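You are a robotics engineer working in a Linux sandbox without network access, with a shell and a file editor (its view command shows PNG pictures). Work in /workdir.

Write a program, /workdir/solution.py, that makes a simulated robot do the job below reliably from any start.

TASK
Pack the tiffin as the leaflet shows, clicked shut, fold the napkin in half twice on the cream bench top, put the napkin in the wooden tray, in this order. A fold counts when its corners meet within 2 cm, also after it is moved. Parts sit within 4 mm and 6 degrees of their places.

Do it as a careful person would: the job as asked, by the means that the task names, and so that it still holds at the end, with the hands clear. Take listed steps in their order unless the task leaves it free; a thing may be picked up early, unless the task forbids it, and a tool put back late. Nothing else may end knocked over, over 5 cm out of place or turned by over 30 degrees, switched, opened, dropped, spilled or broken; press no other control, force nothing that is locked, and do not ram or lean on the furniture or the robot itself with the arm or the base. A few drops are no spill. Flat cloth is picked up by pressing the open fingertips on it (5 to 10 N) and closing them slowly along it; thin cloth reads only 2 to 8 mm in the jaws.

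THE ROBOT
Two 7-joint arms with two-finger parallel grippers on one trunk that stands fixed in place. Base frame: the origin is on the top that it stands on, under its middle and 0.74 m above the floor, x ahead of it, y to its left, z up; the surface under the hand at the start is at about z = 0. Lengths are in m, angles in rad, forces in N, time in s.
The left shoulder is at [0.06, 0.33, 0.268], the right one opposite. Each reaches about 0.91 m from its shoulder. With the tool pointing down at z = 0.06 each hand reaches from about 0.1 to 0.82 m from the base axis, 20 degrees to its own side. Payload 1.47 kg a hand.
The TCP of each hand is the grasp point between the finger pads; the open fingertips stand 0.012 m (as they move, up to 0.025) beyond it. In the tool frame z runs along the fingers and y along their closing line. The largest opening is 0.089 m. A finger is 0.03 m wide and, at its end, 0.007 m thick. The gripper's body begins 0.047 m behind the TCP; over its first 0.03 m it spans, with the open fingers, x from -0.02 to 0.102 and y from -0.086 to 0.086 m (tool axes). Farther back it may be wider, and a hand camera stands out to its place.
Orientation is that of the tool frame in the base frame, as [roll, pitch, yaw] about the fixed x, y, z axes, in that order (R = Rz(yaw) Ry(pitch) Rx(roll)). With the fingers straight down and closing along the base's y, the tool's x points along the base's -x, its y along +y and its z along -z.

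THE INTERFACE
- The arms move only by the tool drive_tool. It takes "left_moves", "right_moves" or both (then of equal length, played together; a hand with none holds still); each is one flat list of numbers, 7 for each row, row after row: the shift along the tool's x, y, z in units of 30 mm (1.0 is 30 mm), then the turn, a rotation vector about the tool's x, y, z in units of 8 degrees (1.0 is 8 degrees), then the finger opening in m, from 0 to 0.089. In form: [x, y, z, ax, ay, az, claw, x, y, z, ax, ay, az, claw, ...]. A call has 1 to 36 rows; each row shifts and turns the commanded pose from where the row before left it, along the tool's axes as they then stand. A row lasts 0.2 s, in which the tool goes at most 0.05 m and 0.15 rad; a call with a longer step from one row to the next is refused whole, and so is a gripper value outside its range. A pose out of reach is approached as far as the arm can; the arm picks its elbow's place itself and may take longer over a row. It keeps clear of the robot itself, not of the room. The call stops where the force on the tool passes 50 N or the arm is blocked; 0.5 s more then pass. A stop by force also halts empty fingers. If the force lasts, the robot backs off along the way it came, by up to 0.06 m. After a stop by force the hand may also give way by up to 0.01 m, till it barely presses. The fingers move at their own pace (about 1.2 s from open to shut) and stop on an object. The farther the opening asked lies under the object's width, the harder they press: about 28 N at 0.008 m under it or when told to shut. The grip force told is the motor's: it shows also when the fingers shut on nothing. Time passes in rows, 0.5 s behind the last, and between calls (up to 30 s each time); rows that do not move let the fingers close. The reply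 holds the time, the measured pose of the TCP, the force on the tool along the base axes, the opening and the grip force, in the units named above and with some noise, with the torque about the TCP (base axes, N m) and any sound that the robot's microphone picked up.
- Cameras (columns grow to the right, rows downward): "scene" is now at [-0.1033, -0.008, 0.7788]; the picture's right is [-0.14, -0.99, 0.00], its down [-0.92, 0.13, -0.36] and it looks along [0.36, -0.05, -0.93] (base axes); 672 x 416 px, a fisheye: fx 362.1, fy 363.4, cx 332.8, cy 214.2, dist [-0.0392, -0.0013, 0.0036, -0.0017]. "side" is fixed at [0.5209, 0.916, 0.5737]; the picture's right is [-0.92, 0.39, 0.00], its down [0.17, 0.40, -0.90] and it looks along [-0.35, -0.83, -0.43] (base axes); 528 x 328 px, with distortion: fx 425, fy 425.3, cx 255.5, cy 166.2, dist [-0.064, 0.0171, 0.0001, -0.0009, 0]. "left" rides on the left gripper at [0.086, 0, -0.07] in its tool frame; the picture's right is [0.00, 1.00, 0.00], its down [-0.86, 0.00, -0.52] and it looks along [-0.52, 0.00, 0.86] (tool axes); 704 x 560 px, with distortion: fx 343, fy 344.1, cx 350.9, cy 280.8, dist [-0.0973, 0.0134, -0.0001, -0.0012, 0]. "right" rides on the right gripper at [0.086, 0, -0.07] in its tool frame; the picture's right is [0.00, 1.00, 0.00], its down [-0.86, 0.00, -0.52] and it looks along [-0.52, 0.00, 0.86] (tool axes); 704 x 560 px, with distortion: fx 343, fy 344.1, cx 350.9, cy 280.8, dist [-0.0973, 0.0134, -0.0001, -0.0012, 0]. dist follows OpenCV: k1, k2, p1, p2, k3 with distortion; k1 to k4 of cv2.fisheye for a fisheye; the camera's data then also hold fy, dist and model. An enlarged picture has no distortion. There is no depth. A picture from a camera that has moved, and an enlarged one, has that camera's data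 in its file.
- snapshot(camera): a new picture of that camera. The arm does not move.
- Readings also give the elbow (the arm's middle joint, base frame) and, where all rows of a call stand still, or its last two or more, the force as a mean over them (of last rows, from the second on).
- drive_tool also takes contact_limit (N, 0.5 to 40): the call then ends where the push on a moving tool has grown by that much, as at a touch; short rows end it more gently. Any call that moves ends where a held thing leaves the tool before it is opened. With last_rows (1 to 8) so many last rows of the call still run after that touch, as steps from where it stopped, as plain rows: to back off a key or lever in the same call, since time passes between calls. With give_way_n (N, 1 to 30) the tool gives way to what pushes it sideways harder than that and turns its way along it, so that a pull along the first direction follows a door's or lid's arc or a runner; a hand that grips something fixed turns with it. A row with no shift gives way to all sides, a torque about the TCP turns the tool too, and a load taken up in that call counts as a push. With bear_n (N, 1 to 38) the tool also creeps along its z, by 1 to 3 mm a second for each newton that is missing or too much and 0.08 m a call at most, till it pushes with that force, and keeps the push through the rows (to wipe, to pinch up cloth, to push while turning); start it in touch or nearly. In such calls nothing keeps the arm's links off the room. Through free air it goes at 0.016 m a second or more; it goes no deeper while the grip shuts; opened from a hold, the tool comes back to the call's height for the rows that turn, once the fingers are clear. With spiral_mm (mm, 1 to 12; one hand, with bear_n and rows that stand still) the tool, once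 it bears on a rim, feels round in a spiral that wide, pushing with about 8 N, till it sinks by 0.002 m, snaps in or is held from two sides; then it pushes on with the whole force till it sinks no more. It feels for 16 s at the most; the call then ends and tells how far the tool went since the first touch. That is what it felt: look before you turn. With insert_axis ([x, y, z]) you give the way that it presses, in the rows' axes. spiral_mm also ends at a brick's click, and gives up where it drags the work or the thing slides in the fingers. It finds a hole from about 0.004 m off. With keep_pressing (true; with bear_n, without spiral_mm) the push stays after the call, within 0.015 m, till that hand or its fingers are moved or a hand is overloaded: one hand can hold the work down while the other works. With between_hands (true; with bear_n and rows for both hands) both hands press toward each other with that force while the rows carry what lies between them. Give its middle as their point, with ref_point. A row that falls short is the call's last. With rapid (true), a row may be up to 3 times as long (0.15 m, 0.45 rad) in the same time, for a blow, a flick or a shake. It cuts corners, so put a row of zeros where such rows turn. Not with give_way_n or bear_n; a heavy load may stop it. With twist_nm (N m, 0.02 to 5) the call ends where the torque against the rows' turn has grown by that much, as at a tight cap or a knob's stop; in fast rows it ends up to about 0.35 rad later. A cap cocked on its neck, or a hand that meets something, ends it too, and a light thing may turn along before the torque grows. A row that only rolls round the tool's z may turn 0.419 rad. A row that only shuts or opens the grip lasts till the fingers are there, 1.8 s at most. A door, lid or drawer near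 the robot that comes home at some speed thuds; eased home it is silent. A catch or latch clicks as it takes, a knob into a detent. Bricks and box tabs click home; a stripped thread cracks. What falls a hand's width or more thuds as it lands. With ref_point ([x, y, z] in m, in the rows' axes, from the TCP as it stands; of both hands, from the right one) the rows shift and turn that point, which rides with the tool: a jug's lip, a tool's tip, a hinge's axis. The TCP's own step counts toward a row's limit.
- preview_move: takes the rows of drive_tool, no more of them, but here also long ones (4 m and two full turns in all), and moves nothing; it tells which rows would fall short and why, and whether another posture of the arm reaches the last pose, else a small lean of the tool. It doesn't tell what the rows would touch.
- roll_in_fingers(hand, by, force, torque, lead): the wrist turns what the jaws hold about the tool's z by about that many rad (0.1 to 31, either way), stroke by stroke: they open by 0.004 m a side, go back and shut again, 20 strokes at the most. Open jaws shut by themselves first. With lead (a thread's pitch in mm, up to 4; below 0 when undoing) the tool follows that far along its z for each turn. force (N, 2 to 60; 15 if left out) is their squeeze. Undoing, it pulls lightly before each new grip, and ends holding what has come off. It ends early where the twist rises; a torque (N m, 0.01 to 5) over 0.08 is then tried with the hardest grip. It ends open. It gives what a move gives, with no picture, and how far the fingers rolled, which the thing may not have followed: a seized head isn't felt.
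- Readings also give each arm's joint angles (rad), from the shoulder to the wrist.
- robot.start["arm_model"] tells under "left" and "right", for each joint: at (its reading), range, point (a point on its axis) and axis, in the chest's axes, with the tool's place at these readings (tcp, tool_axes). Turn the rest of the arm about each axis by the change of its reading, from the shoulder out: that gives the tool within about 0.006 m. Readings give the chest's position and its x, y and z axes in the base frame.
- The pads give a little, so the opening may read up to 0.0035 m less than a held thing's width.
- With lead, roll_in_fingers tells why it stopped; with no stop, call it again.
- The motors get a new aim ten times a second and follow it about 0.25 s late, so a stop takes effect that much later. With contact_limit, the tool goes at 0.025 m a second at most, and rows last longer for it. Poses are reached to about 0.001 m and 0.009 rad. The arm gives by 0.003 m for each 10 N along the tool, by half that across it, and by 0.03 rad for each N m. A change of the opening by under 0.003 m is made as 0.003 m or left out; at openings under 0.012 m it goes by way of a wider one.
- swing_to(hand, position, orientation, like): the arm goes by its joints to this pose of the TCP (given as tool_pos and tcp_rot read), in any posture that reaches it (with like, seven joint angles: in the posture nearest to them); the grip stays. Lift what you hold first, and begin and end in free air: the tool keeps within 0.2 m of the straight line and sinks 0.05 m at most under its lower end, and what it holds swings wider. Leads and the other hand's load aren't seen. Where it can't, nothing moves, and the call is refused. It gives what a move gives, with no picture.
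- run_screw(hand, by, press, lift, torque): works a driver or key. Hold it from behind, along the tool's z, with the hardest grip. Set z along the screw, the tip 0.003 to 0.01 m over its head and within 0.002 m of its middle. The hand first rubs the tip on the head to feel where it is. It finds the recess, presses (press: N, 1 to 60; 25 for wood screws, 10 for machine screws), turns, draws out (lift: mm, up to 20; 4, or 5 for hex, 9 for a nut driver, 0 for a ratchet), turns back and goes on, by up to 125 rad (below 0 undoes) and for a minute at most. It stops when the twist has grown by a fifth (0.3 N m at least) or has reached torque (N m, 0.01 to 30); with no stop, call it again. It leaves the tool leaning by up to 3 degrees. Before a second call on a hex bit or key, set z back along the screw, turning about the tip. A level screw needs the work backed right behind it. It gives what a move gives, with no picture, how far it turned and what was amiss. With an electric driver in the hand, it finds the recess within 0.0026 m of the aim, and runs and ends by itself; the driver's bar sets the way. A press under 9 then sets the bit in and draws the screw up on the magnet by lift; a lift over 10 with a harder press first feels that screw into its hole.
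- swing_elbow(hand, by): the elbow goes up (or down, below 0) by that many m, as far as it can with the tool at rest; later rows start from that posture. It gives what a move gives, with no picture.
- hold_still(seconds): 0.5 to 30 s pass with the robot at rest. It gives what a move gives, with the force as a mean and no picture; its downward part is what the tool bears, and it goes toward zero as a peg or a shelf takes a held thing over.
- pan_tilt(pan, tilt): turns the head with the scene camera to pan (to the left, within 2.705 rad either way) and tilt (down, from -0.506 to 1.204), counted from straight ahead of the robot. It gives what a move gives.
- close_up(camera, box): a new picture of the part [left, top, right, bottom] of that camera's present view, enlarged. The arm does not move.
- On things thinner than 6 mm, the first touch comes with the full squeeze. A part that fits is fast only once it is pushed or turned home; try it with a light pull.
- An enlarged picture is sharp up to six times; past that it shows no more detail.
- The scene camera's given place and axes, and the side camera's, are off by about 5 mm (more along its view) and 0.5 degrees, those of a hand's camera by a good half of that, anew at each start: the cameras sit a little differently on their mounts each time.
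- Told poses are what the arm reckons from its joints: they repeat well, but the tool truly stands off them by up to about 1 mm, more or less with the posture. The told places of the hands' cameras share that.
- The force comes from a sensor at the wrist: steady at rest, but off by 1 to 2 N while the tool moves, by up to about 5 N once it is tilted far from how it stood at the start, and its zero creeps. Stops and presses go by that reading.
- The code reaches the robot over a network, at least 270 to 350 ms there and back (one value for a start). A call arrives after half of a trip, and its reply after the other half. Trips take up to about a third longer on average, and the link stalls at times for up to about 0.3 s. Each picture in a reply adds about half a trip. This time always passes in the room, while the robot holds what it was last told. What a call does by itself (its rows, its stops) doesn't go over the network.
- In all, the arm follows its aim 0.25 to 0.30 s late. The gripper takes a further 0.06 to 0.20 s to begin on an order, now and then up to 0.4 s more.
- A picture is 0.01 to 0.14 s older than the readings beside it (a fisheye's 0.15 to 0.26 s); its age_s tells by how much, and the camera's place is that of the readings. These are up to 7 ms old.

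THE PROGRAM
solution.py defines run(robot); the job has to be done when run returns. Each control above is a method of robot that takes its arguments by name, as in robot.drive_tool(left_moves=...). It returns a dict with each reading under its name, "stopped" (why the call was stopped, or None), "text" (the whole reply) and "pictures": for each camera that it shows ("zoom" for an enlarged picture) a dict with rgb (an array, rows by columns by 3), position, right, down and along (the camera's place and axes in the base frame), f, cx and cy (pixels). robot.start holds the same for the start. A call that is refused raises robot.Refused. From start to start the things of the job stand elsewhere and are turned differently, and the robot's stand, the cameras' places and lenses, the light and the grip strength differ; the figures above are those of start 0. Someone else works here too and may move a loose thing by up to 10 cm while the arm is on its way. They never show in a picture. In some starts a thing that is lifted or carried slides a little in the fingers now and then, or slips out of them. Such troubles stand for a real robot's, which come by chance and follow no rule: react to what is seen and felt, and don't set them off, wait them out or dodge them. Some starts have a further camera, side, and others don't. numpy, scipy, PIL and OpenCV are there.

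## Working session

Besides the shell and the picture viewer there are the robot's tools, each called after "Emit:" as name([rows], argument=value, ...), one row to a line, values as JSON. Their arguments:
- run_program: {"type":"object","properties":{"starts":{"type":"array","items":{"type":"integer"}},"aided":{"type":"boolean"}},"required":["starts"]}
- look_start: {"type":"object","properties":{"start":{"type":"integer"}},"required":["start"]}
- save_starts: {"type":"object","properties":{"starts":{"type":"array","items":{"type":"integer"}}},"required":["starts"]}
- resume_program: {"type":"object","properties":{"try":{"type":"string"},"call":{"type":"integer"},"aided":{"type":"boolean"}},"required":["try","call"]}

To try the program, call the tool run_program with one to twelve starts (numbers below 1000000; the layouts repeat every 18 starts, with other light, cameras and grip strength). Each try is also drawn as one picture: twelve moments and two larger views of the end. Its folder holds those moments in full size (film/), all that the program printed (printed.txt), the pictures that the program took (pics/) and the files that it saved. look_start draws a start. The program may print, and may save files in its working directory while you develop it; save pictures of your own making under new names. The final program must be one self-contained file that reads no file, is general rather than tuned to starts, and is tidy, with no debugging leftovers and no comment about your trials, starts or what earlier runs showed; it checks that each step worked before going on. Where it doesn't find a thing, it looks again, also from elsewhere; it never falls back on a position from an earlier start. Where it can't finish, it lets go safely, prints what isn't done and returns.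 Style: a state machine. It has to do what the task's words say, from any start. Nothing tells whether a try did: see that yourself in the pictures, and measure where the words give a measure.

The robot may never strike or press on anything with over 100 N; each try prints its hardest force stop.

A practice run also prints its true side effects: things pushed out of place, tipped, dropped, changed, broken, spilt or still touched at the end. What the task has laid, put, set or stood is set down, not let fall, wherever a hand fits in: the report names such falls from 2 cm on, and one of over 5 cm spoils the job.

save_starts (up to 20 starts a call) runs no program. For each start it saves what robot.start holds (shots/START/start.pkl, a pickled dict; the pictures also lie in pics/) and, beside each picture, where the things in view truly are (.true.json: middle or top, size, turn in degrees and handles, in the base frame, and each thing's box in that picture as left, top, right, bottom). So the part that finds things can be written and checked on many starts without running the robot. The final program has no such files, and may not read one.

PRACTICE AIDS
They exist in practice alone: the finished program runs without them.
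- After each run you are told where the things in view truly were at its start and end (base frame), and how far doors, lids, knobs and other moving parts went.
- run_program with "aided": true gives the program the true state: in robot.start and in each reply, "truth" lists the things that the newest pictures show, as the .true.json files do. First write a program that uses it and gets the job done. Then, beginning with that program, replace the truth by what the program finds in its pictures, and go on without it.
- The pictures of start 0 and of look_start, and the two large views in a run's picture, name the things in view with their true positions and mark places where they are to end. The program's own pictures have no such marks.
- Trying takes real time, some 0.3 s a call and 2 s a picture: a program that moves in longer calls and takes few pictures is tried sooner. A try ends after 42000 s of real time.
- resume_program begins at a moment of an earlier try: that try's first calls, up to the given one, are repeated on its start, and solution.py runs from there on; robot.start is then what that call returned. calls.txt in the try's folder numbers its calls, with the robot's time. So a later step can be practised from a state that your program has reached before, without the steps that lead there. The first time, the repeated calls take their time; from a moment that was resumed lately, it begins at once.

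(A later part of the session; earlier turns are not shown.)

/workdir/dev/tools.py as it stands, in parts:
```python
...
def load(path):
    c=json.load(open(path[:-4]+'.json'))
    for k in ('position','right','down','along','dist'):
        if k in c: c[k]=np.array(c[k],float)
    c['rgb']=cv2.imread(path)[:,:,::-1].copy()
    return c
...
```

```bash
cd /workdir && cat dev/build.sh dev/x_common.py dev/x_resume.py dev/fake.py dev/sv.py dev/p4.py dev/mont.py dev/lastpics.sh; ls dev runs | tr '\n' ' '
```

```text
#!/bin/bash
cd /workdir; cat src/*.py > dev/lib.py; cat dev/lib.py "$@" > solution.py; python3 -m py_compile solution.py

import os
np.set_printoptions(precision=3, suppress=True, linewidth=200)
class Spy:
    def __init__(self, m, robot):
        self.t = {t['name']: t for t in robot.start.get('truth', [])}; self.m = m; call = m.call
        def spy(control, **kw):
            r = call(control, **kw)
            for t in r.get('truth', []): self.t[t['name']] = t
            if 'time_s' in r: self.time = r['time_s']
            self.text = r['text']
            return r
        m.call = spy
    def corners(self, cam='scene'):
        self.m.call('snapshot', camera=cam); return np.array(self.t['napkin']['own_corners'])
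def spread(c): return norm(c[:, None] - c).max()
def mm(x): return np.round(np.array(x) * 1000).astype(int).tolist()
START = int(os.getcwd().split('start')[-1]) if 'start' in os.getcwd() else 0
def room_from_truth(room, t, packed=True):
    k = t['tiffin carrier']; C = upright([*k['centre'][:2], 0], k['yaw']*DEG) @ shift([-0.011, 0.022, 0])
    f = lambda x, y: tuple(apply(C, [x, y, 0])[:2])
    room.tubes['carrier'] = [(*f(0, 0), -1, 0.058, 0.008), (*f(0, -0.0785), -1, 0.023, 0.012), (*f(0.0744, 0), -1, 0.013, 0.037), (*f(0.0507, 0), -1, 0.007, 0.155), (*f(-0.0507, 0), -1, 0.007, 0.155)]
    room.tubes['tiffin'] = [(*f(0, 0), -1, 0.06, 0.185), (*f(0, -0.0785), -1, 0.023, 0.045), (*f(0.0744, 0), -1, 0.015, 0.125)]
    k = t['napkin tray']; room.tray = upright([*k['top'][:2], 0], k['yaw']*DEG)
    k = t.get('yellow chopping board', {'centre': [0.3, 0.525], 'yaw': -90}); room.board = upright([*k['centre'][:2], 0], (k['yaw']+90)*DEG)
    k = t['leaflet']; room.leaflet = upright([*k['centre'][:2], 0], (k['yaw']+90)*DEG) @ shift([-0.0965, 0, 0])
    room.right = min(-0.44, room.tray[1, 3] - 0.18); room.front = t['cream bench top']['top'][0] + 0.38
    return C
def why(m, arm, goals, width, ignore=(), partner=NOBODY):
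    goals = in_pieces([goals], 0.1, 0.6)[0]; out = []
    for swing in (0, 1, -1):
        joints = arm.seeds(goals[0][None], swing)
        for n, g in enumerate(goals):
            joints, ok = arm.solve(g[None], joints)
            if not ok[0]: out.append(f'ik@{n}/{len(goals)} {np.round(joints[0], 1)}'); break
            column, upper, fore, _, hand = arm.balls(joints[0], width); links = np.vstack([upper, fore])
            terms = dict(hand=m.room.gap(hand, ignore), links=m.room.gap(links) - 0.01, self=ball_gap(hand, np.vstack([column, upper, MAST])) - 0.012, mast=ball_gap(links, MAST) - 0.015, fore=ball_gap(fore, column) + 0.01, partner=ball_gap(np.vstack([links, hand]), partner) - 0.016)
            k = min(terms, key=terms.get)
            if terms[k] < 0: out.append(f'{k}{mm(terms[k])}@{n}/{len(goals)}'); break
        else: return 'ok'
    return ','.join(out)
def setup(robot):
    m = Mover(robot); s = Spy(m, robot); e = Eyes(m); f = Folder(m, e)
    room_from_truth(m.room, s.t)
    def note(*a):
        c = s.corners() if a[0] in ('back', 'over', 'done', 'done2', 'hung', 'done3') else None
        if c is not None:
            c = apply(inverse(f.sheet), c)
            if a[0] in ('hung', 'done3'): c = c - c.mean(0)
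        print(*a, *([] if c is None else [str(mm(c)).replace(' ', '')]), *([mm(spread(c))] if a[0] in ('done2', 'done3') else []), end='\n' if a[0] in ('done', 'done2', 'done3') else '; ')
        return c
    f.note = note
    return m, s, e, f
import pickle, traceback
RUN = int(os.getcwd().split('/')[-1][:3])
def resumed(robot):
    s0 = pickle.load(open(f'/workdir/shots/{START % 18}/start.pkl', 'rb'))
    st = dict(s0); st.update({k: v for k, v in robot.start.items() if k not in ('pictures', 'truth')})
    sys_t = {}
    import glob, json
    for f in glob.glob(f'/workdir/shots/{START % 18}/pics/*.true.json'):
        for t in json.load(open(f))['things']: sys_t[t['name']] = t
    sys_t.update({t['name']: t for t in robot.start.get('truth', []) if t['name'] == 'napkin'})
    st['truth'] = list(sys_t.values()); robot.start = st
    m, s, e, f = setup(robot)
    for arm in m.arms: arm.opening = 0.0 if arm.width < 0.01 else arm.opening
    return m, s, e, f
def release(m, holds, widths, height, force=None, roll=0.0):
    m.drive({arm: [jaws(*hold, 0, height, roll)] for arm, hold in holds.items()}, step=0.01)
    opt = dict(bear_n=force) if force else {}
    m.rows({arm: [(jaws(*hold, w, height, roll), w) for w in widths] for arm, hold in holds.items()}, **opt)
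    m.drive({arm: [jaws(*hold, arm.opening, 0.08, roll)] for arm, hold in holds.items()}, step=0.02)
def ramp(w): return [0, 0, 0] + list(np.arange(0.012, w, 0.006)) + [w, w, w]
# kinematic stand-in for the robot: python3 fake.py START [RUN] runs ../solution.py's run() without physics
import sys, pickle, glob, json, os, time, numpy as np
from scipy.spatial.transform import Rotation
S = int(sys.argv[1]); os.makedirs(f'/tmp/fk/{int(sys.argv[2]) if len(sys.argv) > 2 else 0:03d}_start{S}', exist_ok=True)
os.chdir(f'/tmp/fk/{int(sys.argv[2]) if len(sys.argv) > 2 else 0:03d}_start{S}')
G = {}; exec(compile(open('/workdir/solution.py').read(), 'solution.py', 'exec'), G)
class Fake:
    class Refused(Exception): pass
    def __init__(self, edits={}):
        self.start = pickle.load(open(f'/workdir/shots/{S % 18}/start.pkl', 'rb')); self.pics = self.start['pictures']; t = {}
        for f in glob.glob(f'/workdir/shots/{S % 18}/pics/*.true.json'):
            for k in json.load(open(f))['things']: t[k['name']] = k
        for n, d in edits.items(): t[n].update(d)
        self.start['truth'] = self.truth = list(t.values()); self.arms = {n: G['Arm'](n, self.start) for n in ('left', 'right')}; self.t = 0; self.n = 0
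    def reply(self, stopped=None, pics={}):
        r = dict(stopped=stopped, text='', pictures=pics, time_s=self.t, truth=self.truth); self.n += 1
        for n, a in self.arms.items():
            r.update({n + '_tool_pos': a.aim[:3, 3].tolist(), n + '_tcp_rot': Rotation.from_matrix(a.aim[:3, :3]).as_euler('xyz').tolist(), n + '_joint angles': a.joints.tolist(), n + '_force': [0, 0, 0], n + '_torque': [0, 0, 0], n + '_grip_width': max(a.opening, 0.002)})
        return r
    def drive_tool(self, **k):
        for n, a in self.arms.items():
            for row in np.reshape(k.get(n + '_moves', []), (-1, 7)):
                if np.linalg.norm(row[:3]) * 0.03 > 0.05 or np.linalg.norm(row[3:6]) * 8 * np.pi / 180 > 0.15 or not 0 <= row[6] <= 0.089: raise self.Refused(f'row {row}')
                a.aim = a.aim @ G['shift'](row[:3] * 0.03) @ G['spin'](row[3:6] * 8 * np.pi / 180); a.opening = row[6]
                j, ok = a.solve(a.aim[None], a.joints[None]); a.joints = j[0]; self.t += 0.2
                if not ok[0]: print('[fake: IK miss]', n, end=' ')
        return self.reply('force on the tool changed' if 'contact_limit' in k else None)
    def swing_to(self, hand, position, orientation, like):
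        a = self.arms[hand]; a.aim = G['pose'](position, Rotation.from_euler('xyz', orientation).as_matrix()); a.joints = np.array(like); self.t += 3
        return self.reply()
    def snapshot(self, camera): return self.reply(pics={camera: self.pics[camera]})
    def close_up(self, camera, box): return self.reply(pics={'zoom': self.pics[camera]})
    def __getattr__(self, name): return lambda **k: self.reply()
rb = Fake(eval(sys.argv[3]) if len(sys.argv) > 3 else {}); t0 = time.time(); G['run'](rb); print(f'\n[fake: {rb.n} calls, {rb.t:.0f} s robot, {time.time() - t0:.0f} s cpu]')
import sys,time; sys.path.insert(0,'/workdir/dev')
from tools import grid,glob,pickle,start,truth as truth0
from lib import *
np.set_printoptions(precision=4,suppress=True,linewidth=170)
def survey(path):
    data,t=pickle.load(open(path,'rb'))
    vs=[]
    for n,p,c,cov in data:
        v=View(p,c,np.zeros(6),cov,np.zeros((0,4))); v.name=n; vs.append(v)
    return vs,t
def show(view,sights,scale=1,crop=None):
    im=cv2.resize(view.rgb,None,fx=scale,fy=scale,interpolation=cv2.INTER_CUBIC)
    for s in sights:
        P=s.outline(view)[0]
        for u,v in view.project(P): cv2.circle(im,(int(((u+.5)*scale-.5)*16),int(((v+.5)*scale-.5)*16)),9,(0,255,0),-1,cv2.LINE_AA,4)
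    return im
SETS=sorted(glob.glob('/workdir/runs/*/survey.pkl'))
from sv import *
exec(open('/workdir/dev/x_common.py').read())
def calibrate(views, C):
    s = Sighting(carrier_shape, C.copy(), (0.005, 0.005, 0.0002, 0.001, 0.001, 0.05)); mount = np.zeros(6)
    for reach in (0.006, 0.003): mount = fit(views, [s], reach, mount)
    return s, mount
for path in SETS:
    vs, t = survey(path); W = {}
    for v in vs: v.white = W.setdefault(v.name, bench_colour(v))
    room = Room(); C = room_from_truth(room, t); del room.tubes['tiffin']
    s, q = find_carrier([vs[6]], room, 0, place_of(C) - 0.1, place_of(C) + 0.1)
    s, mount = calibrate([vs[6], vs[7], vs[2], vs[3]], s.pose); vs[1].remount(mount)
    print(path[-18:-11], 'carrier', (place_of(inverse(C) @ s.pose) * 1000).round(1), round(spin_of(inverse(C) @ s.pose)[2] / DEG, 1), [round(s.score([v]), 2) for v in vs[6:]], (mount * 1000).round(1))
    views = vs[1:4]; low, high = place_of(room.board) - 0.3, place_of(room.board) + 0.3; t0 = time.time()
    for p in PARTS:
        s, q = find_part(views, room, p, low, high); k = t[p.name.replace('cover', 'steel cover')]
        print(p.name[:8], mm(place_of(s.pose) - [*k['centre'][:2], k['foot_top_z'][0]]), f'{s.score(views):.2f}/{q - s.score(views):.2f}', end=' ')
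    print(f'{time.time() - t0:.0f}s'); t0 = time.time()
    s, q = find_handle(views, room, low, high); k = t['carrying handle']; print('  handle', mm(apply(s.pose, 0.0185 * Z) - k['centre']), round(yaw_of(s.pose) / DEG), k['yaw'], round(np.arccos(s.pose[2, 2]) / DEG), f'{s.score(views):.2f}/{q - s.score(views):.2f} {time.time() - t0:.0f}s', end=' '); t0 = time.time()
    s, q = find_spoon(views, room); k = t['tiffin spoon']; print('spoon', mm(apply(s.pose, (0.005, 0, 0.053)) - k['centre']), round(yaw_of(s.pose) / DEG), k['yaw'], f'{q:.2f} {time.time() - t0:.0f}s')
import sys,cv2,numpy as np,glob
# usage: mont.py out cols size [rot] files...
out=sys.argv[1]; cols=int(sys.argv[2]); size=int(sys.argv[3]); fs=sys.argv[4:]
rot=False
if fs[0]=='rot': rot=True; fs=fs[1:]
ims=[]
for f in fs:
    i=cv2.imread(f)
    if rot: i=i[::-1,::-1].copy()
    k=size/max(i.shape[:2]); i=cv2.resize(i,None,fx=k,fy=k,interpolation=cv2.INTER_AREA if k<1 else cv2.INTER_CUBIC)
    cv2.putText(i,f.split('/')[-1][:-4],(3,14),0,0.5,(0,255,0),1)
    ims.append(i)
H=max(i.shape[0] for i in ims); W=max(i.shape[1] for i in ims)
ims=[cv2.copyMakeBorder(i,0,H-i.shape[0],0,W-i.shape[1],0) for i in ims]
while len(ims)%cols: ims.append(np.zeros_like(ims[0]))
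cv2.imwrite(out,np.vstack([np.hstack(ims[r:r+cols]) for r in range(0,len(ims),cols)]))
#!/bin/bash
# lastpics.sh cols size n(last per run) runs...
cd /workdir; c=$1; z=$2; n=$3; shift 3
python3 dev/mont.py v/a.png $c $z $(for r in "$@"; do ls runs/${r}*/pics/*{zoom,right}.png 2>/dev/null | sort | tail -$n; done)
python3 -c "
import cv2,numpy as np
i=cv2.imread('v/a.png'); cv2.imwrite('v/a.png',(255*(i/255.)**0.7).astype(np.uint8))"
dev: base0.py base1.py big.py build.sh e_c.py e_carry.py e_d.py e_dbg.py e_fold.py e_gap.py e_h.py e_keep.py e_lay.py e_m2.py e_m3.py e_m4.py e_mid.py e_prev.py e_prev2.py e_rel.py e_shear.py e_sq.py e_survey.py e_tuck.py fake.py fit0.py fk_strip.py kin.py last.sh lastpics.sh lib.py m1.py m2.py m3.py m4.py mont.py off.py old_60.py p0.py p1.py p2.py p3.py p4.py room.py sv.py t1.py t10.py t11.py t12.py t13.py t14.py t15.py t16.py t17.py t18.py t19.py t2.py t3.py t4.py t5.py t6.py t7.py t8.py t9.py tools.py x_common.py x_resume.py  runs: 002_start0 003_start0 004_start1 005_start1 006_start1 007_start1 008_start1 009_start1 010_start1 011_start1 012_start1 013_start0 014_start0 015_start0 016_start1 016_start12 016_start17 016_start2 016_start24 016_start5 017_start1 018_start0 018_start1 018_start5 019_start0 019_start1 019_start5 020_start5 021_start5 022_start0 022_start1 022_start10 022_start17 022_start2 022_start5 023_start0 023_start1 023_start10 023_start17 023_start2 023_start5 023_start6 024_start1 025_start1 026_start17 027_start17 028_start17 029_start17 030_start17 031_start17 032_start17 033_start17 034_start17 035_start17 036_start17 037_start17 038_start17 039_start0 040_start0 040_start1 040_start12 040_start17 040_start2 040_start5 041_start17 042_start0 042_start1 043_start17 044_start17 045_start17 046_start0 046_start1 046_start12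 046_start17 046_start2 046_start5 047_start1 047_start17 047_start19 047_start20 047_start23 047_start5 048_start1 049_start23 050_start1 051_start23 052_start1 053_start1 054_start19 055_start1 056_start1 057_start19 058_start19 059_start19 060_start19 061_start19 062_start19 063_start19 064_start19 065_start1 066_start1 067_start19 068_start19 069_start1 070_start19 071_start19 072_start19 073_start19 074_start19 075_start19 076_start19 077_start19 078_start19 
```

View /workdir/start0/pics/000_scene.png

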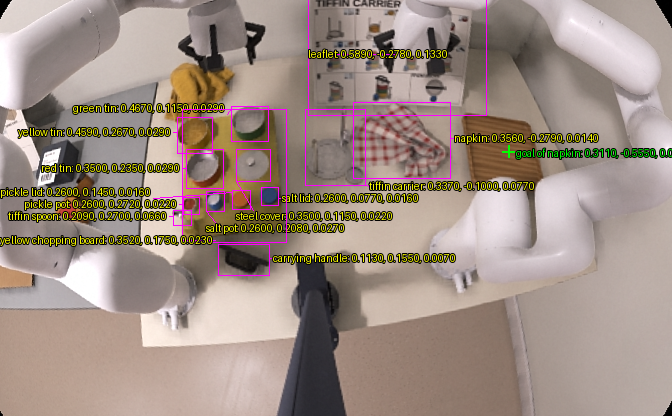

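```bash
cd /workdir && ls runs/015_start0 | head; cat dev/e_survey.py | head -60; echo ------; ls -t dev/t*.py | head -3; grep -l "salt lid" dev/*.py; cat runs/015_start0/printed.txt | head -60
```

```text
calls.txt
film
film.png
pics
printed.txt
solution.py

import pickle
def run(robot):
    m = Mover(robot); e = Eyes(m); L, Rr = m.left, m.right
    data = []; truth = {}
    call = m.call
    def spy(control, **kw):
        r = call(control, **kw)
        for t in r.get('truth', []): truth.setdefault(t['name'], t)
        return r
    m.call = spy
    def keep(name, v): data.append((name, dict(v.picture), v.carrier, v.cover))
    m.room.tubes['all'] = [(0.33, y, -1, 0.3, 0.17) for y in (-0.2, 0.1, 0.4)]
    m.room.right = -0.6
    def go(arm, T):
        try: m.travel(arm, T)
        except Setback as s: print('FAIL', s)
    go(Rr, pose([0.34, -0.3, 0.38], pointing(0, 15*DEG))); keep('right', e.look('right'))
    for eye, yaw in (((0.33, 0.52, 0.46), 70), ((0.38, 0.3, 0.46), 0), ((0.35, 0.05, 0.46), -75)):
        R = pointing(yaw*DEG, 18*DEG)
        go(L, pose(np.array(eye) - R@CAMERA, R)); keep('left', e.look('left'))
    go(L, pose([0.33, 0.48, 0.38], pointing(30*DEG, 15*DEG)))
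    m.call('pan_tilt', pan=0.0, tilt=1.1); keep('scene', e.look('scene'))
    t = truth['tiffin carrier']; C = upright([*t['centre'][:2], 0], t['yaw']*DEG) @ pose([-0.011, 0.022, 0])
    keep('scene', e.close_up('scene', place_of(C), 0.2))
    for yaw in (-110, 30):
        go(L, viewing(place_of(C) + 0.04*Z, yaw*DEG, 0.31, 12*DEG)); keep('left', e.close_up('left', place_of(C) + 0.05*Z, 0.12))
    pickle.dump((data, truth), open('survey.pkl', 'wb'))
    print('done', m.call('hold_still', seconds=0.5)['time_s'])
------
dev/t18.py
dev/t19.py
dev/t8.py
dev/lib.py
dev/m2.py
dev/t2.py
touch 31 [ 0.2203 -0.1005  0.0125] [0.2, -0.1, 0.5] 0.0889 0.2 stopped in row 13 (left hand): the force on the tool changed []
touch 36 [ 0.2198 -0.1     0.016 ] [-0.1, -0.3, 0.3] 0.0801 0.3 stopped in row 12 (left hand): the force on the tool changed []
touch 42 [ 0.2201 -0.0994  0.0189] [0.1, 0.0, 0.5] 0.0699 0.2 stopped in row 10 (left hand): the force on the tool changed []
touch 47 [ 0.2195 -0.1005  0.0223] [0.1, 0.3, 0.5] 0.0551 0.0 stopped in row 9 (left hand): the force on the tool changed  []
touch 52 [ 0.2203 -0.1     0.0243] [0.3, 0.2, 0.6] 0.04 0.0 stopped in row 7 (left hand): the force on the tool changed  []
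touch 57 [ 0.2202 -0.0997  0.0255] [0.0, 0.0, 0.7] 0.02 0.1 stopped in row 7 (left hand): the force on the tool changed  []
touch 62 [ 0.2201 -0.1001  0.0247] [0.2, -0.1, 0.7] 0.0 22.3 stopped in row 7 (left hand): the force on the tool changed  []
yellow tin 74 [0.4294 0.2395 0.0587] [0.1, 0.1, 0.9] 0.006 28.0  []
 touch 84 [ 0.3171 -0.1062  0.0551] [-0.1, 0.0, -1.5] 0.006 27.6 stopped in row 10 (left hand): the force on the tool changed []
  -> (array([ 0.0001, -0.0008,  0.025 ]), 0, [0.005, 0.045]) [0.337, -0.1, 0.077]
green tin 100 [0.4393 0.088  0.059 ] [0.6, 0.3, 0.5] 0.006 27.5  []
 touch 108 [ 0.3174 -0.1061  0.0972] [0.1, 0.2, -1.4] 0.006 27.6 stopped in row 8 (left hand): the force on the tool changed  []
  -> (array([0.0001, 0.0006, 0.061 ]), 0, [0.041, 0.081]) [0.337, -0.1, 0.077]
red tin 125 [0.3209 0.2068 0.0577] [0.3, -0.1, 0.0] 0.006 27.8  []
 touch 135 [ 0.3169 -0.1071  0.1259] [-0.1, 0.3, 0.6] 0.006 27.3 stopped in row 12 (left hand): the force on the tool changed []
  -> (array([ 0.0001, -0.0008,  0.097 ]), 0, [0.077, 0.117]) [0.337, -0.1, 0.077]
salt pot 150 [0.2641 0.2088 0.0555] [0.0, 0.1, 1.0] 0.0359 26.0  []
 touch 161 [ 0.286  -0.1349  0.0505] [0.1, 0.4, 0.3] 0.0359 25.6 stopped in row 9 (left hand): the force on the tool changed  []
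  -> (array([-0.0004, -0.0786,  0.022 ]), 0, [0.004, 0.04]) [0.337, -0.1, 0.077]
pickle pot 178 [0.261  0.2718 0.0458] [0.0, 0.3, 0.8] 0.0341 26.6  []
 touch 186 [ 0.3463 -0.0779  0.1183] [0.0, 0.1, 0.8] 0.0341 25.9 stopped in row 8 (left hand): the force on the tool changed  []
  -> (array([-0.0014,  0.0006,  0.094 ]), 0, [0.081, 0.106]) [0.337, -0.1, 0.077]
salt lid 201 [0.2659 0.0772 0.0374] [0.2, 0.0, 0.6] 0.0416 26.9  []
 touch 212 [ 0.287  -0.1354  0.068 ] [0.3, 0.3, 0.4] 0.0408 25.6 stopped in row 6 (left hand): the force on the tool changed  []
 press 214 [ 0.2869 -0.1348  0.0672] [0.2, -0.3, 0.6] 0.0408 25.0 stopped in row 7 (left hand): the force on the tool changed  []
 press 217 [ 0.2873 -0.1355  0.06  ] [0.6, 1.3, 6.1] 0.0408 25.8  []
 press 219 [ 0.2867 -0.136   0.0599] [0.1, 0.1, 3.9] 0.0408 25.7 stopped in row 8 (left hand): the force on the tool changed  []
  -> (array([-0.0004, -0.0786,  0.038 ]), 0, [0.031, 0.044]) [0.337, -0.1, 0.077]
pickle lid 236 [0.261  0.1467 0.0366] [0.4, 0.1, 0.6] 0.0416 26.8  []
 touch 246 [ 0.3464 -0.0796  0.1252] [0.2, 0.1, 1.3] 0.0416 27.2 stopped in row 10 (left hand): the force on the tool changed []
 press 248 [ 0.346  -0.0797  0.1252] [0.2, 0.1, 1.3] 0.0416 27.2 stopped in row 6 (left hand): the force on the tool changed  []
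 press 250 [ 0.3465 -0.0798  0.1252] [0.2, 0.1, 1.0] 0.0416 27.4 stopped in row 7 (left hand): the force on the tool changed  []
 press 252 [ 0.3463 -0.0797  0.1252] [0.3, 0.0, 1.2] 0.0416 27.2 stopped in row 6 (left hand): the force on the tool changed  []
  -> (array([-0.0006, -0.0015,  0.104 ]), 0, [0.097, 0.11]) [0.337, -0.1, 0.077]
steel cover 267 [0.3506 0.116  0.0482] [0.2, -0.1, 0.7] 0.0192 27.9  []
 touch 275 [ 0.3463 -0.0785  0.1546] [0.0, 0.1, 0.7] 0.0192 27.7 stopped in row 10 (left hand): the force on the tool changed []
  -> (array([ 0.0008, -0.    ,  0.126 ]), 0, [0.113, 0.139]) [0.337, -0.1, 0.077]
```

```bash
cd /workdir; python3 - <<'E'
import json
for t in json.load(open('shots/0/pics/000_scene.true.json'))['things']: print({k:v for k,v in t.items() if k not in ('box','own_corners')})
E
```

```text
{'name': 'tiffin carrier', 'centre': [0.337, -0.1, 0.077], 'size': [0.138, 0.16, 0.153], 'yaw': -47.0, 'tilt': 0, 'foot_top_z': [0.0, 0.153]}
{'name': 'yellow tin', 'centre': [0.459, 0.267, 0.029], 'size': [0.087, 0.087, 0.04], 'yaw': -85.0, 'tilt': 0, 'foot_top_z': [0.009, 0.049]}
{'name': 'green tin', 'centre': [0.467, 0.115, 0.029], 'size': [0.087, 0.087, 0.04], 'yaw': -90.0, 'tilt': 0, 'foot_top_z': [0.009, 0.049]}
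{'name': 'red tin', 'centre': [0.35, 0.235, 0.029], 'size': [0.087, 0.087, 0.04], 'yaw': -90.0, 'tilt': 0, 'foot_top_z': [0.009, 0.049]}
{'name': 'pickle pot', 'centre': [0.26, 0.272, 0.022], 'size': [0.036, 0.036, 0.025], 'yaw': -90.0, 'tilt': 0, 'foot_top_z': [0.009, 0.034]}
{'name': 'steel cover', 'centre': [0.35, 0.115, 0.022], 'size': [0.086, 0.086, 0.026], 'yaw': -90.0, 'tilt': 0, 'foot_top_z': [0.009, 0.035]}
{'name': 'tiffin spoon', 'centre': [0.209, 0.27, 0.066], 'size': [0.027, 0.01, 0.107], 'yaw': -90.0, 'tilt': 2, 'foot_top_z': [0.013, 0.12]}
{'name': 'salt pot', 'centre': [0.26, 0.208, 0.027], 'size': [0.036, 0.036, 0.036], 'yaw': -90.0, 'tilt': 0, 'foot_top_z': [0.009, 0.045]}
{'name': 'pickle lid', 'centre': [0.26, 0.145, 0.016], 'size': [0.042, 0.042, 0.013], 'yaw': 90.0, 'tilt': 0, 'foot_top_z': [0.009, 0.022]}
{'name': 'carrying handle', 'centre': [0.113, 0.155, 0.007], 'size': [0.122, 0.018, 0.043], 'yaw': -118.0, 'tilt': 99, 'foot_top_z': [-0.005, 0.02]}
{'name': 'salt lid', 'centre': [0.26, 0.077, 0.016], 'size': [0.042, 0.042, 0.013], 'yaw': 90.0, 'tilt': 0, 'foot_top_z': [0.009, 0.022]}
{'name': 'napkin', 'centre': [0.356, -0.279, 0.014], 'corners': [[0.316, -0.133, 0.001], [0.316, -0.388, 0.006], [0.498, -0.3, 0.0], [0.415, -0.148, 0.003]], 'top_z': 0.049, 'lies_open': 0.4}
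{'name': 'cream bench top', 'top': [0.332, -0.175, 0.0], 'size': [1.18, 0.78], 'yaw': 90.0}
{'name': 'napkin tray', 'top': [0.311, -0.555, 0.005], 'size': [0.216, 0.216], 'yaw': -101.0}
{'name': 'leaflet', 'centre': [0.589, -0.278, 0.133], 'size': [0.42, 0.193, 0.265], 'yaw': -95.0, 'tilt': 0, 'foot_top_z': [0.0, 0.266]}
{'name': 'yellow chopping board', 'centre': [0.352, 0.175, 0.023], 'size': [0.25, 0.34, 0.045], 'yaw': -90.0, 'tilt': 0, 'foot_top_z': [0.0, 0.045]}
```

```bash
cd /workdir && cat dev/m2.py | head -120; cat dev/e_m4.py dev/e_lay.py dev/e_c.py; python3 dev/mont.py v/a.png 2 700 runs/016_start1/pics/*left.png | head; ls runs/016_start1/pics runs/013_start0/pics | tr '\n' ' '
```

```text
from fit0 import *
t=truth(0)
cams={k:load(f'runs/013_start0/pics/{k}_left.png') for k in ('025','027','035','021')}
for c in cams.values(): prep(c)
names=['yellow tin','green tin','red tin','pickle pot','salt pot','pickle lid','salt lid','steel cover']
def model(x,eye,i):
    l=[]
    for j,n in enumerate(names):
        c=t[n]['centre']; z=t[n]['foot_top_z'][1]; r=t[n]['size'][0]/2
        c=(c[0]+x[2*j],c[1]+x[2*j+1])
        if n=='steel cover': z=x[16]
        l.append(ring([c[0],c[1],z],r+x[17+j]))
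    return join(l)
x=fit(cams,cams,model,np.r_[np.zeros(22),0.016,np.zeros(8)],[.003]*3+[.005]*3+[0.0003]*16+[0.005]+[0.0005]*8)
print(x*1000)
ims=[]
for i,c in cams.items():
    c=corr(c,c,x[:6]); P,T,w=model(x[6:],c['position'],i); ims.append(draw(c,P,w,1.4))
grid(ims,2)
def strip(s):
    K = s.corners(); hem = hem_between((K[1] + K[2]) / 2, (K[0] + K[3]) / 2); hem = hem @ shift((0, CENTRE[0] * apply(inverse(hem), (K[0] + K[1]) / 2)[1], 0))
    sign = np.sign(apply(inverse(hem), np.array(s.t['napkin']['centre']))[0])
    return hem @ shift((sign * 0.075, 0, 0)), sign
def show(tag, s, frame):
    c = apply(inverse(frame), s.corners()); print(tag, str(mm(c)).replace(' ', ''), mm(spread(c)), end='; ')
def m2(m, s, f, nip, force, centre, half=0.054, pull=0.001):
    del m.room.tubes['tiffin']; CENTRE[0] = centre
    mid, sign = strip(s)
    line = mid @ turn(Z, np.pi / 2)
    if line[1, 1] > 0: line = line @ turn(Z, np.pi)
    a, b, lay, slide, yaw = choices((0.05, 0.15, 0.25, 0.35), (0.05, 0.15, 0.25, 0.35), (1, -1), (0, -0.04, 0.04), (0, -0.3, 0.3))
    site = line @ upright(vector(slide, 0), yaw)
    def ways(frame, points, half, width=0.0):
        return [[jaws(pin_on(frame, x, z, aside=end * half) @ turn(X, end * lean), side, width) for x, z in points] for end, lean, side in zip((-1, 1), (a, b), (1, -1))]
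    LAY = [(lay * (x - 0.085), z) for x, z in [(0.21, 0.17), (0.21, 0.145), (0.16, 0.132), (0.11, 0.112), (0.075, 0.08), (0.05, 0.04), (0.006 + nip / 2, 0.008)]]
    way = [u + v for u, v in zip(ways(line, [(0, 0.2), (0, 0), (0, 0.2)], half, nip), ways(site, LAY, half + pull))]
    gaps, postures = m.plan_both(way, nip)
    best = best_of(gaps, np.minimum(gaps, 0.01) - 0.03 * (a * a + b * b) - 0.02 * abs(slide) - 0.003 * abs(yaw), 'no room')
    pick = lambda w: [[g[best] for g in u] for u in w]
    m.rest(m.left); m.rows({arm: [(arm.aim, nip)] * 2 for arm in m.arms})
    for i in (1, 0): m.travel(m.arms[i], way[i][0][best], postures[best, i])
    f.both(pick(ways(line, [(0, 0.1)], half, nip)))
    pins = [(pin_on(line, 0, aside=end * half) @ turn(X, end * lean[best]), side) for end, lean, side in zip((-1, 1), (a, b), (1, -1))]
    pinch(m, dict(zip(m.arms, pins)), nip, force); show('pinched', s, line)
    f.both(pick(ways(line, [(0, 0.2)], half + pull)), step=0.02)
    f.both(pick(ways(site, LAY, half + pull)), step=0.015)
    end = LAY[-1][0] - lay * (nip / 2 - 0.004)
    m.rows({arm: [(arm.aim, 0.012), *[(w[0], NIP)] * 4] for arm, w in zip(m.arms, pick(ways(site, [(end, 0.008)], half + pull)))})
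    f.both(pick(ways(site, [(end, 0.1)], half + pull))); show('done', s, site[best])
    f.look_down(place_of(site[best]), 0.13, 0.28)
CENTRE = [0]
def wrench(m):
    r = m.last; return {arm: (np.array(r[arm.name + '_force']), np.array(r[arm.name + '_torque'])) for arm in m.arms}
def pinch(m, holds, nip, force):
    call = m.call
    def spy(control, **kw):
        m.last = call(control, **kw); return m.last
    m.call = spy
    poses = lambda o, h: {arm: jaws(*hold, o, h) for arm, hold in holds.items()}
    m.drive({arm: [poses(nip, 0.03)[arm], poses(nip, 0.006)[arm]] for arm in holds}, step=0.018)
    m.rows({arm: [(arm.aim, nip)] * 2 for arm in holds}); zero = wrench(m)
    def balance():
        out = []
        for arm, (F, T) in wrench(m).items():
            F, T = (arm.pose[:3, :3].T @ (a - b) for a, b in zip((F, T), zero[arm])); out.append((round(float(-F[2]), 1), mm((T[0] + 0.024 * F[1]) / (F[2] - 1e-6))))
        return out
    m.rows({arm: [(arm.aim, nip)] * 8 for arm in holds}, bear_n=force, keep_pressing=True)
    try: m.rows({arm: [(arm.aim, w) for w in [nip, nip, *np.linspace(nip, 0.012, int(nip / 0.004)), 0, 0, 0]] for arm in holds}, bear_n=force)
    except Slipped: print('LEFT', [arm.width for arm in holds], end=' ')
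    m.rows({arm: [(goal, 0)] * 3 for arm, goal in poses(0, 0.008).items()}); print([arm.width for arm in holds], end=' ')
def run(robot):
    try:
        m, s, e, f = resumed(robot); f.note = lambda *a: print(*a, end='; ')
        m2(m, s, f, *VARIANTS[RUN])
    except Exception: print(traceback.format_exc()[-400:])
VARIANTS = {71: (0.062, 8, 1), 72: (0.062, 8, 1), 73: (0.062, 8, 1.6), 74: (0.062, 8, 0.6)}
def show(tag, s, frame):
    c = apply(inverse(frame), s.corners()); print(tag, str(mm(c)).replace(' ', ''), mm(spread(c)), end='; ')
def run(robot):
    try:
        m, s, e, f = resumed(robot); del m.room.tubes['tiffin']
        R_, H = VARIANTS[RUN]
        tips = [apply(a.pose, finger_length(0) * Z) for a in m.arms]; half = norm(tips[0] - tips[1]) / 2
        x, y, yaw = choices(np.arange(0.16, 0.46, 0.015), m.room.tray[1, 3] + np.arange(0.15, 0.7, 0.015), np.arange(130, 240, 10) * DEG)
        sites = upright(vector(x, y), yaw)
        room = m.room.free_top(apply(sites, rectangle(-0.05 * X, 0.125, 0.085, 12)[:, :3])).min(1); sites, room = sites[room > 0], room[room > 0]
        pts = [(-0.165, 0.2, 0), (-0.165, 0.145, 0), (-0.125, 0.128, 0.2 * R_), (-0.075, 0.1, 0.5 * R_), (-0.025, 0.06, 0.85 * R_), (0.01, H + 0.01, R_), (0.055, H, R_)]
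        at = lambda px, pz, r, w=0.0: [by_tips(sites @ shift(vector(px, e * half, pz)) @ turn(Y, r) @ turn(X, -e * a) @ pointing(e * np.pi / 2), w) for e, a in ((-1, 0.15), (1, 0.25))]
        ways = [[arm.aim] + [at(*p)[i] for p in pts] + [raised(at(*pts[-1])[i], 0.08)] for i, arm in enumerate(m.arms)]
        g, _ = m.plan_both(ways, 0.016); best = best_of(g, np.minimum(g, 0.01) + np.minimum(room, 0.01), 'no room'); site = sites[best]
        print((g > 0).sum(), mm(g[best]), mm(site[:2, 3]), round(yaw_of(site) / DEG))
        for p in pts:
            f.both([[w[best]] for w in at(*p)], step=0.015)
            if p[1] < 0.05: show(mm(p[1]), s, site)
        m.call('snapshot', camera='left'); m.rows({arm: [(arm.aim, w) for w in (0.012, 0.016, 0.016, 0.016)] for arm in m.arms})
        f.both([[arm.aim @ shift(-0.035 * Z)] for arm in m.arms], step=0.008)
        f.both([[raised(arm.aim, 0.06)] for arm in m.arms]); show('done', s, site); m.call('snapshot', camera='left')
    except Exception: print(traceback.format_exc()[-400:])
VARIANTS = {78: (0.2, 0.03)}
def show(tag, s, frame):
    c = apply(inverse(frame), s.corners()); print(tag, str(mm(c - c.mean(0) * [1, 1, 0])).replace(' ', ''), mm(spread(c)), end='; '); return c
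def sweep(m, arm, pin, side, width, roll=0.0, force=7.5):
    at = lambda w, h: jaws(pin, side, width, h, roll=roll) @ shift(vector(0, 0)) if False else jaws(pin @ shift((w / 2, 0, 0)), side, width, h, roll)
    m.go(arm, at(width, 0.03), at(width, 0.008), step=0.018)
    try: m.rows({arm: [(at(w, 0.008), w) for w in [width] * 8 + [*np.linspace(width, 0.012, int(width / 0.004)), 0, 0, 0]]}, bear_n=force)
    except Slipped: print('LEFT', end=' ')
    m.rows({arm: [(jaws(pin, side, 0, 0.008), 0)] * 3}); print('w', arm.width, end=' ')
def carry(m, s, f, u, v, kind, depth, lift):
    del m.room.tubes['tiffin']; arm = m.right
    K = s.corners(); u = towards(u * DEG); v = np.cross(Z, u) * v
    g = f.look_down(K.mean(0) * [1, 1, 0] - 0.075 * (u + v), 0.13, 0.28); P = g.cloth()
    lo_u, lo_v = np.quantile(P @ u, 0.004), np.quantile(P @ v, 0.004); centre = (lo_u + 0.075) * u + (lo_v + 0.075) * v
    N = upright(centre, heading(u)); show('before', s, N)
    grip = upright((-0.075 + depth, 0), np.pi) if kind == 'edge' else turn(Z, heading(np.array([1, np.cross(u, v)[2], 0]))) @ upright((-0.106 + depth, 0), np.pi)
    width = depth + 0.018
    T = m.room.tray @ turn(Z, np.arange(4) * np.pi / 2); out = (T @ grip)[:, :3, 0]
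    T = T[np.argmin(out[:, 1] + (0.1 * out[:, 0] if kind != 'edge' else 0))]
    A = upright(centre, yaw_of(T)); sides = np.array([1, -1])
    stages = [(blend(N, A, k), 0.008) for k in (0.25, 0.5, 0.75, 1)] + [(blend(A, T, k), z) for k, z in ((0.15, lift * 0.8), (0.35, lift), (0.7, lift), (1, 0.014))]
    way = [jaws(N @ grip @ shift((width / 2, 0, 0)), sides, width, z) for z in (0.1, 0.0)] + [jaws(raised(F, -F[2, 3]) @ grip, sides, 0, z) for F, z in stages]
    gaps, postures = m.plan(arm, way, width, ('tray',)); best = best_of(gaps, gaps, 'no room'); side = sides[best]
    m.grip(arm, width); m.travel(arm, way[0][best], postures[best])
    sweep(m, arm, N @ grip, side, width, 2 * DEG); show('pinched', s, N); m.call('close_up', camera='right', box=[231, 220, 471, 460])
    m.go(arm, *[w[best] for w in way[2:6]], step=0.012); show('turned', s, A)
    m.go(arm, *[w[best] for w in way[6:8]], step=0.012); f.eyes.look('scene'); f.eyes.close_up('scene', place_of(blend(A, T, 0.4)), 0.17)
    m.go(arm, *[w[best] for w in way[8:]], step=0.012); show('in', s, T)
    end = raised(T, -T[2, 3]) @ grip
    m.rows({arm: [(jaws(end @ shift((w / 2 + k, 0, 0)), side, w, 0.014), w) for w, k in ((0.012, 0), (0.02, 0), (0.025, 0), (0.025, 0), (0.025, 0.008), (0.025, 0.016))]})
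    m.lift(arm, 0.1); show('done', s, T); m.grip(arm, OPEN); f.look_down(place_of(T), 0.15, 0.28)
def run(robot):
    try:
        m, s, e, f = resumed(robot); carry(m, s, f, *VARIANTS[RUN])
    except Exception: print(traceback.format_exc()[-400:])
VARIANTS = {69: (-10, -1, 'edge', 0.028, 0.05), 70: (-10, 1, 'corner', 0.04, 0.055)}
runs/013_start0/pics: 000_left.json 000_left.png 000_right.json 000_right.png 000_scene.json 000_scene.png 000_side.json 000_side.png 003_left.json 003_left.png 004_zoom.json 004_zoom.png 007_left.json 007_left.png 008_zoom.json 008_zoom.png 011_left.json 011_left.png 012_zoom.json 012_zoom.png 014_left.json 014_left.png 015_zoom.json 015_zoom.png 018_left.json 018_left.png 019_zoom.json 019_zoom.png 021_left.json 021_left.png 022_zoom.json 022_zoom.png 025_left.json 025_left.png 027_left.json 027_left.png 030_side.json 030_side.png 031_zoom.json 031_zoom.png 034_zoom.json 034_zoom.png 035_left.json 035_left.png 038_zoom.json 038_zoom.png 042_zoom.json 042_zoom.png  runs/016_start1/pics: 000_left.json 000_left.png 000_right.json 000_right.png 000_scene.json 000_scene.png 000_side.json 000_side.png 002_right.json 002_right.png 005_left.json 005_left.png 007_left.json 007_left.png 010_left.json 010_left.png 013_scene.json 013_scene.png 014_zoom.json 014_zoom.png 016_zoom.json 016_zoom.png 019_zoom.json 019_zoom.png 
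```

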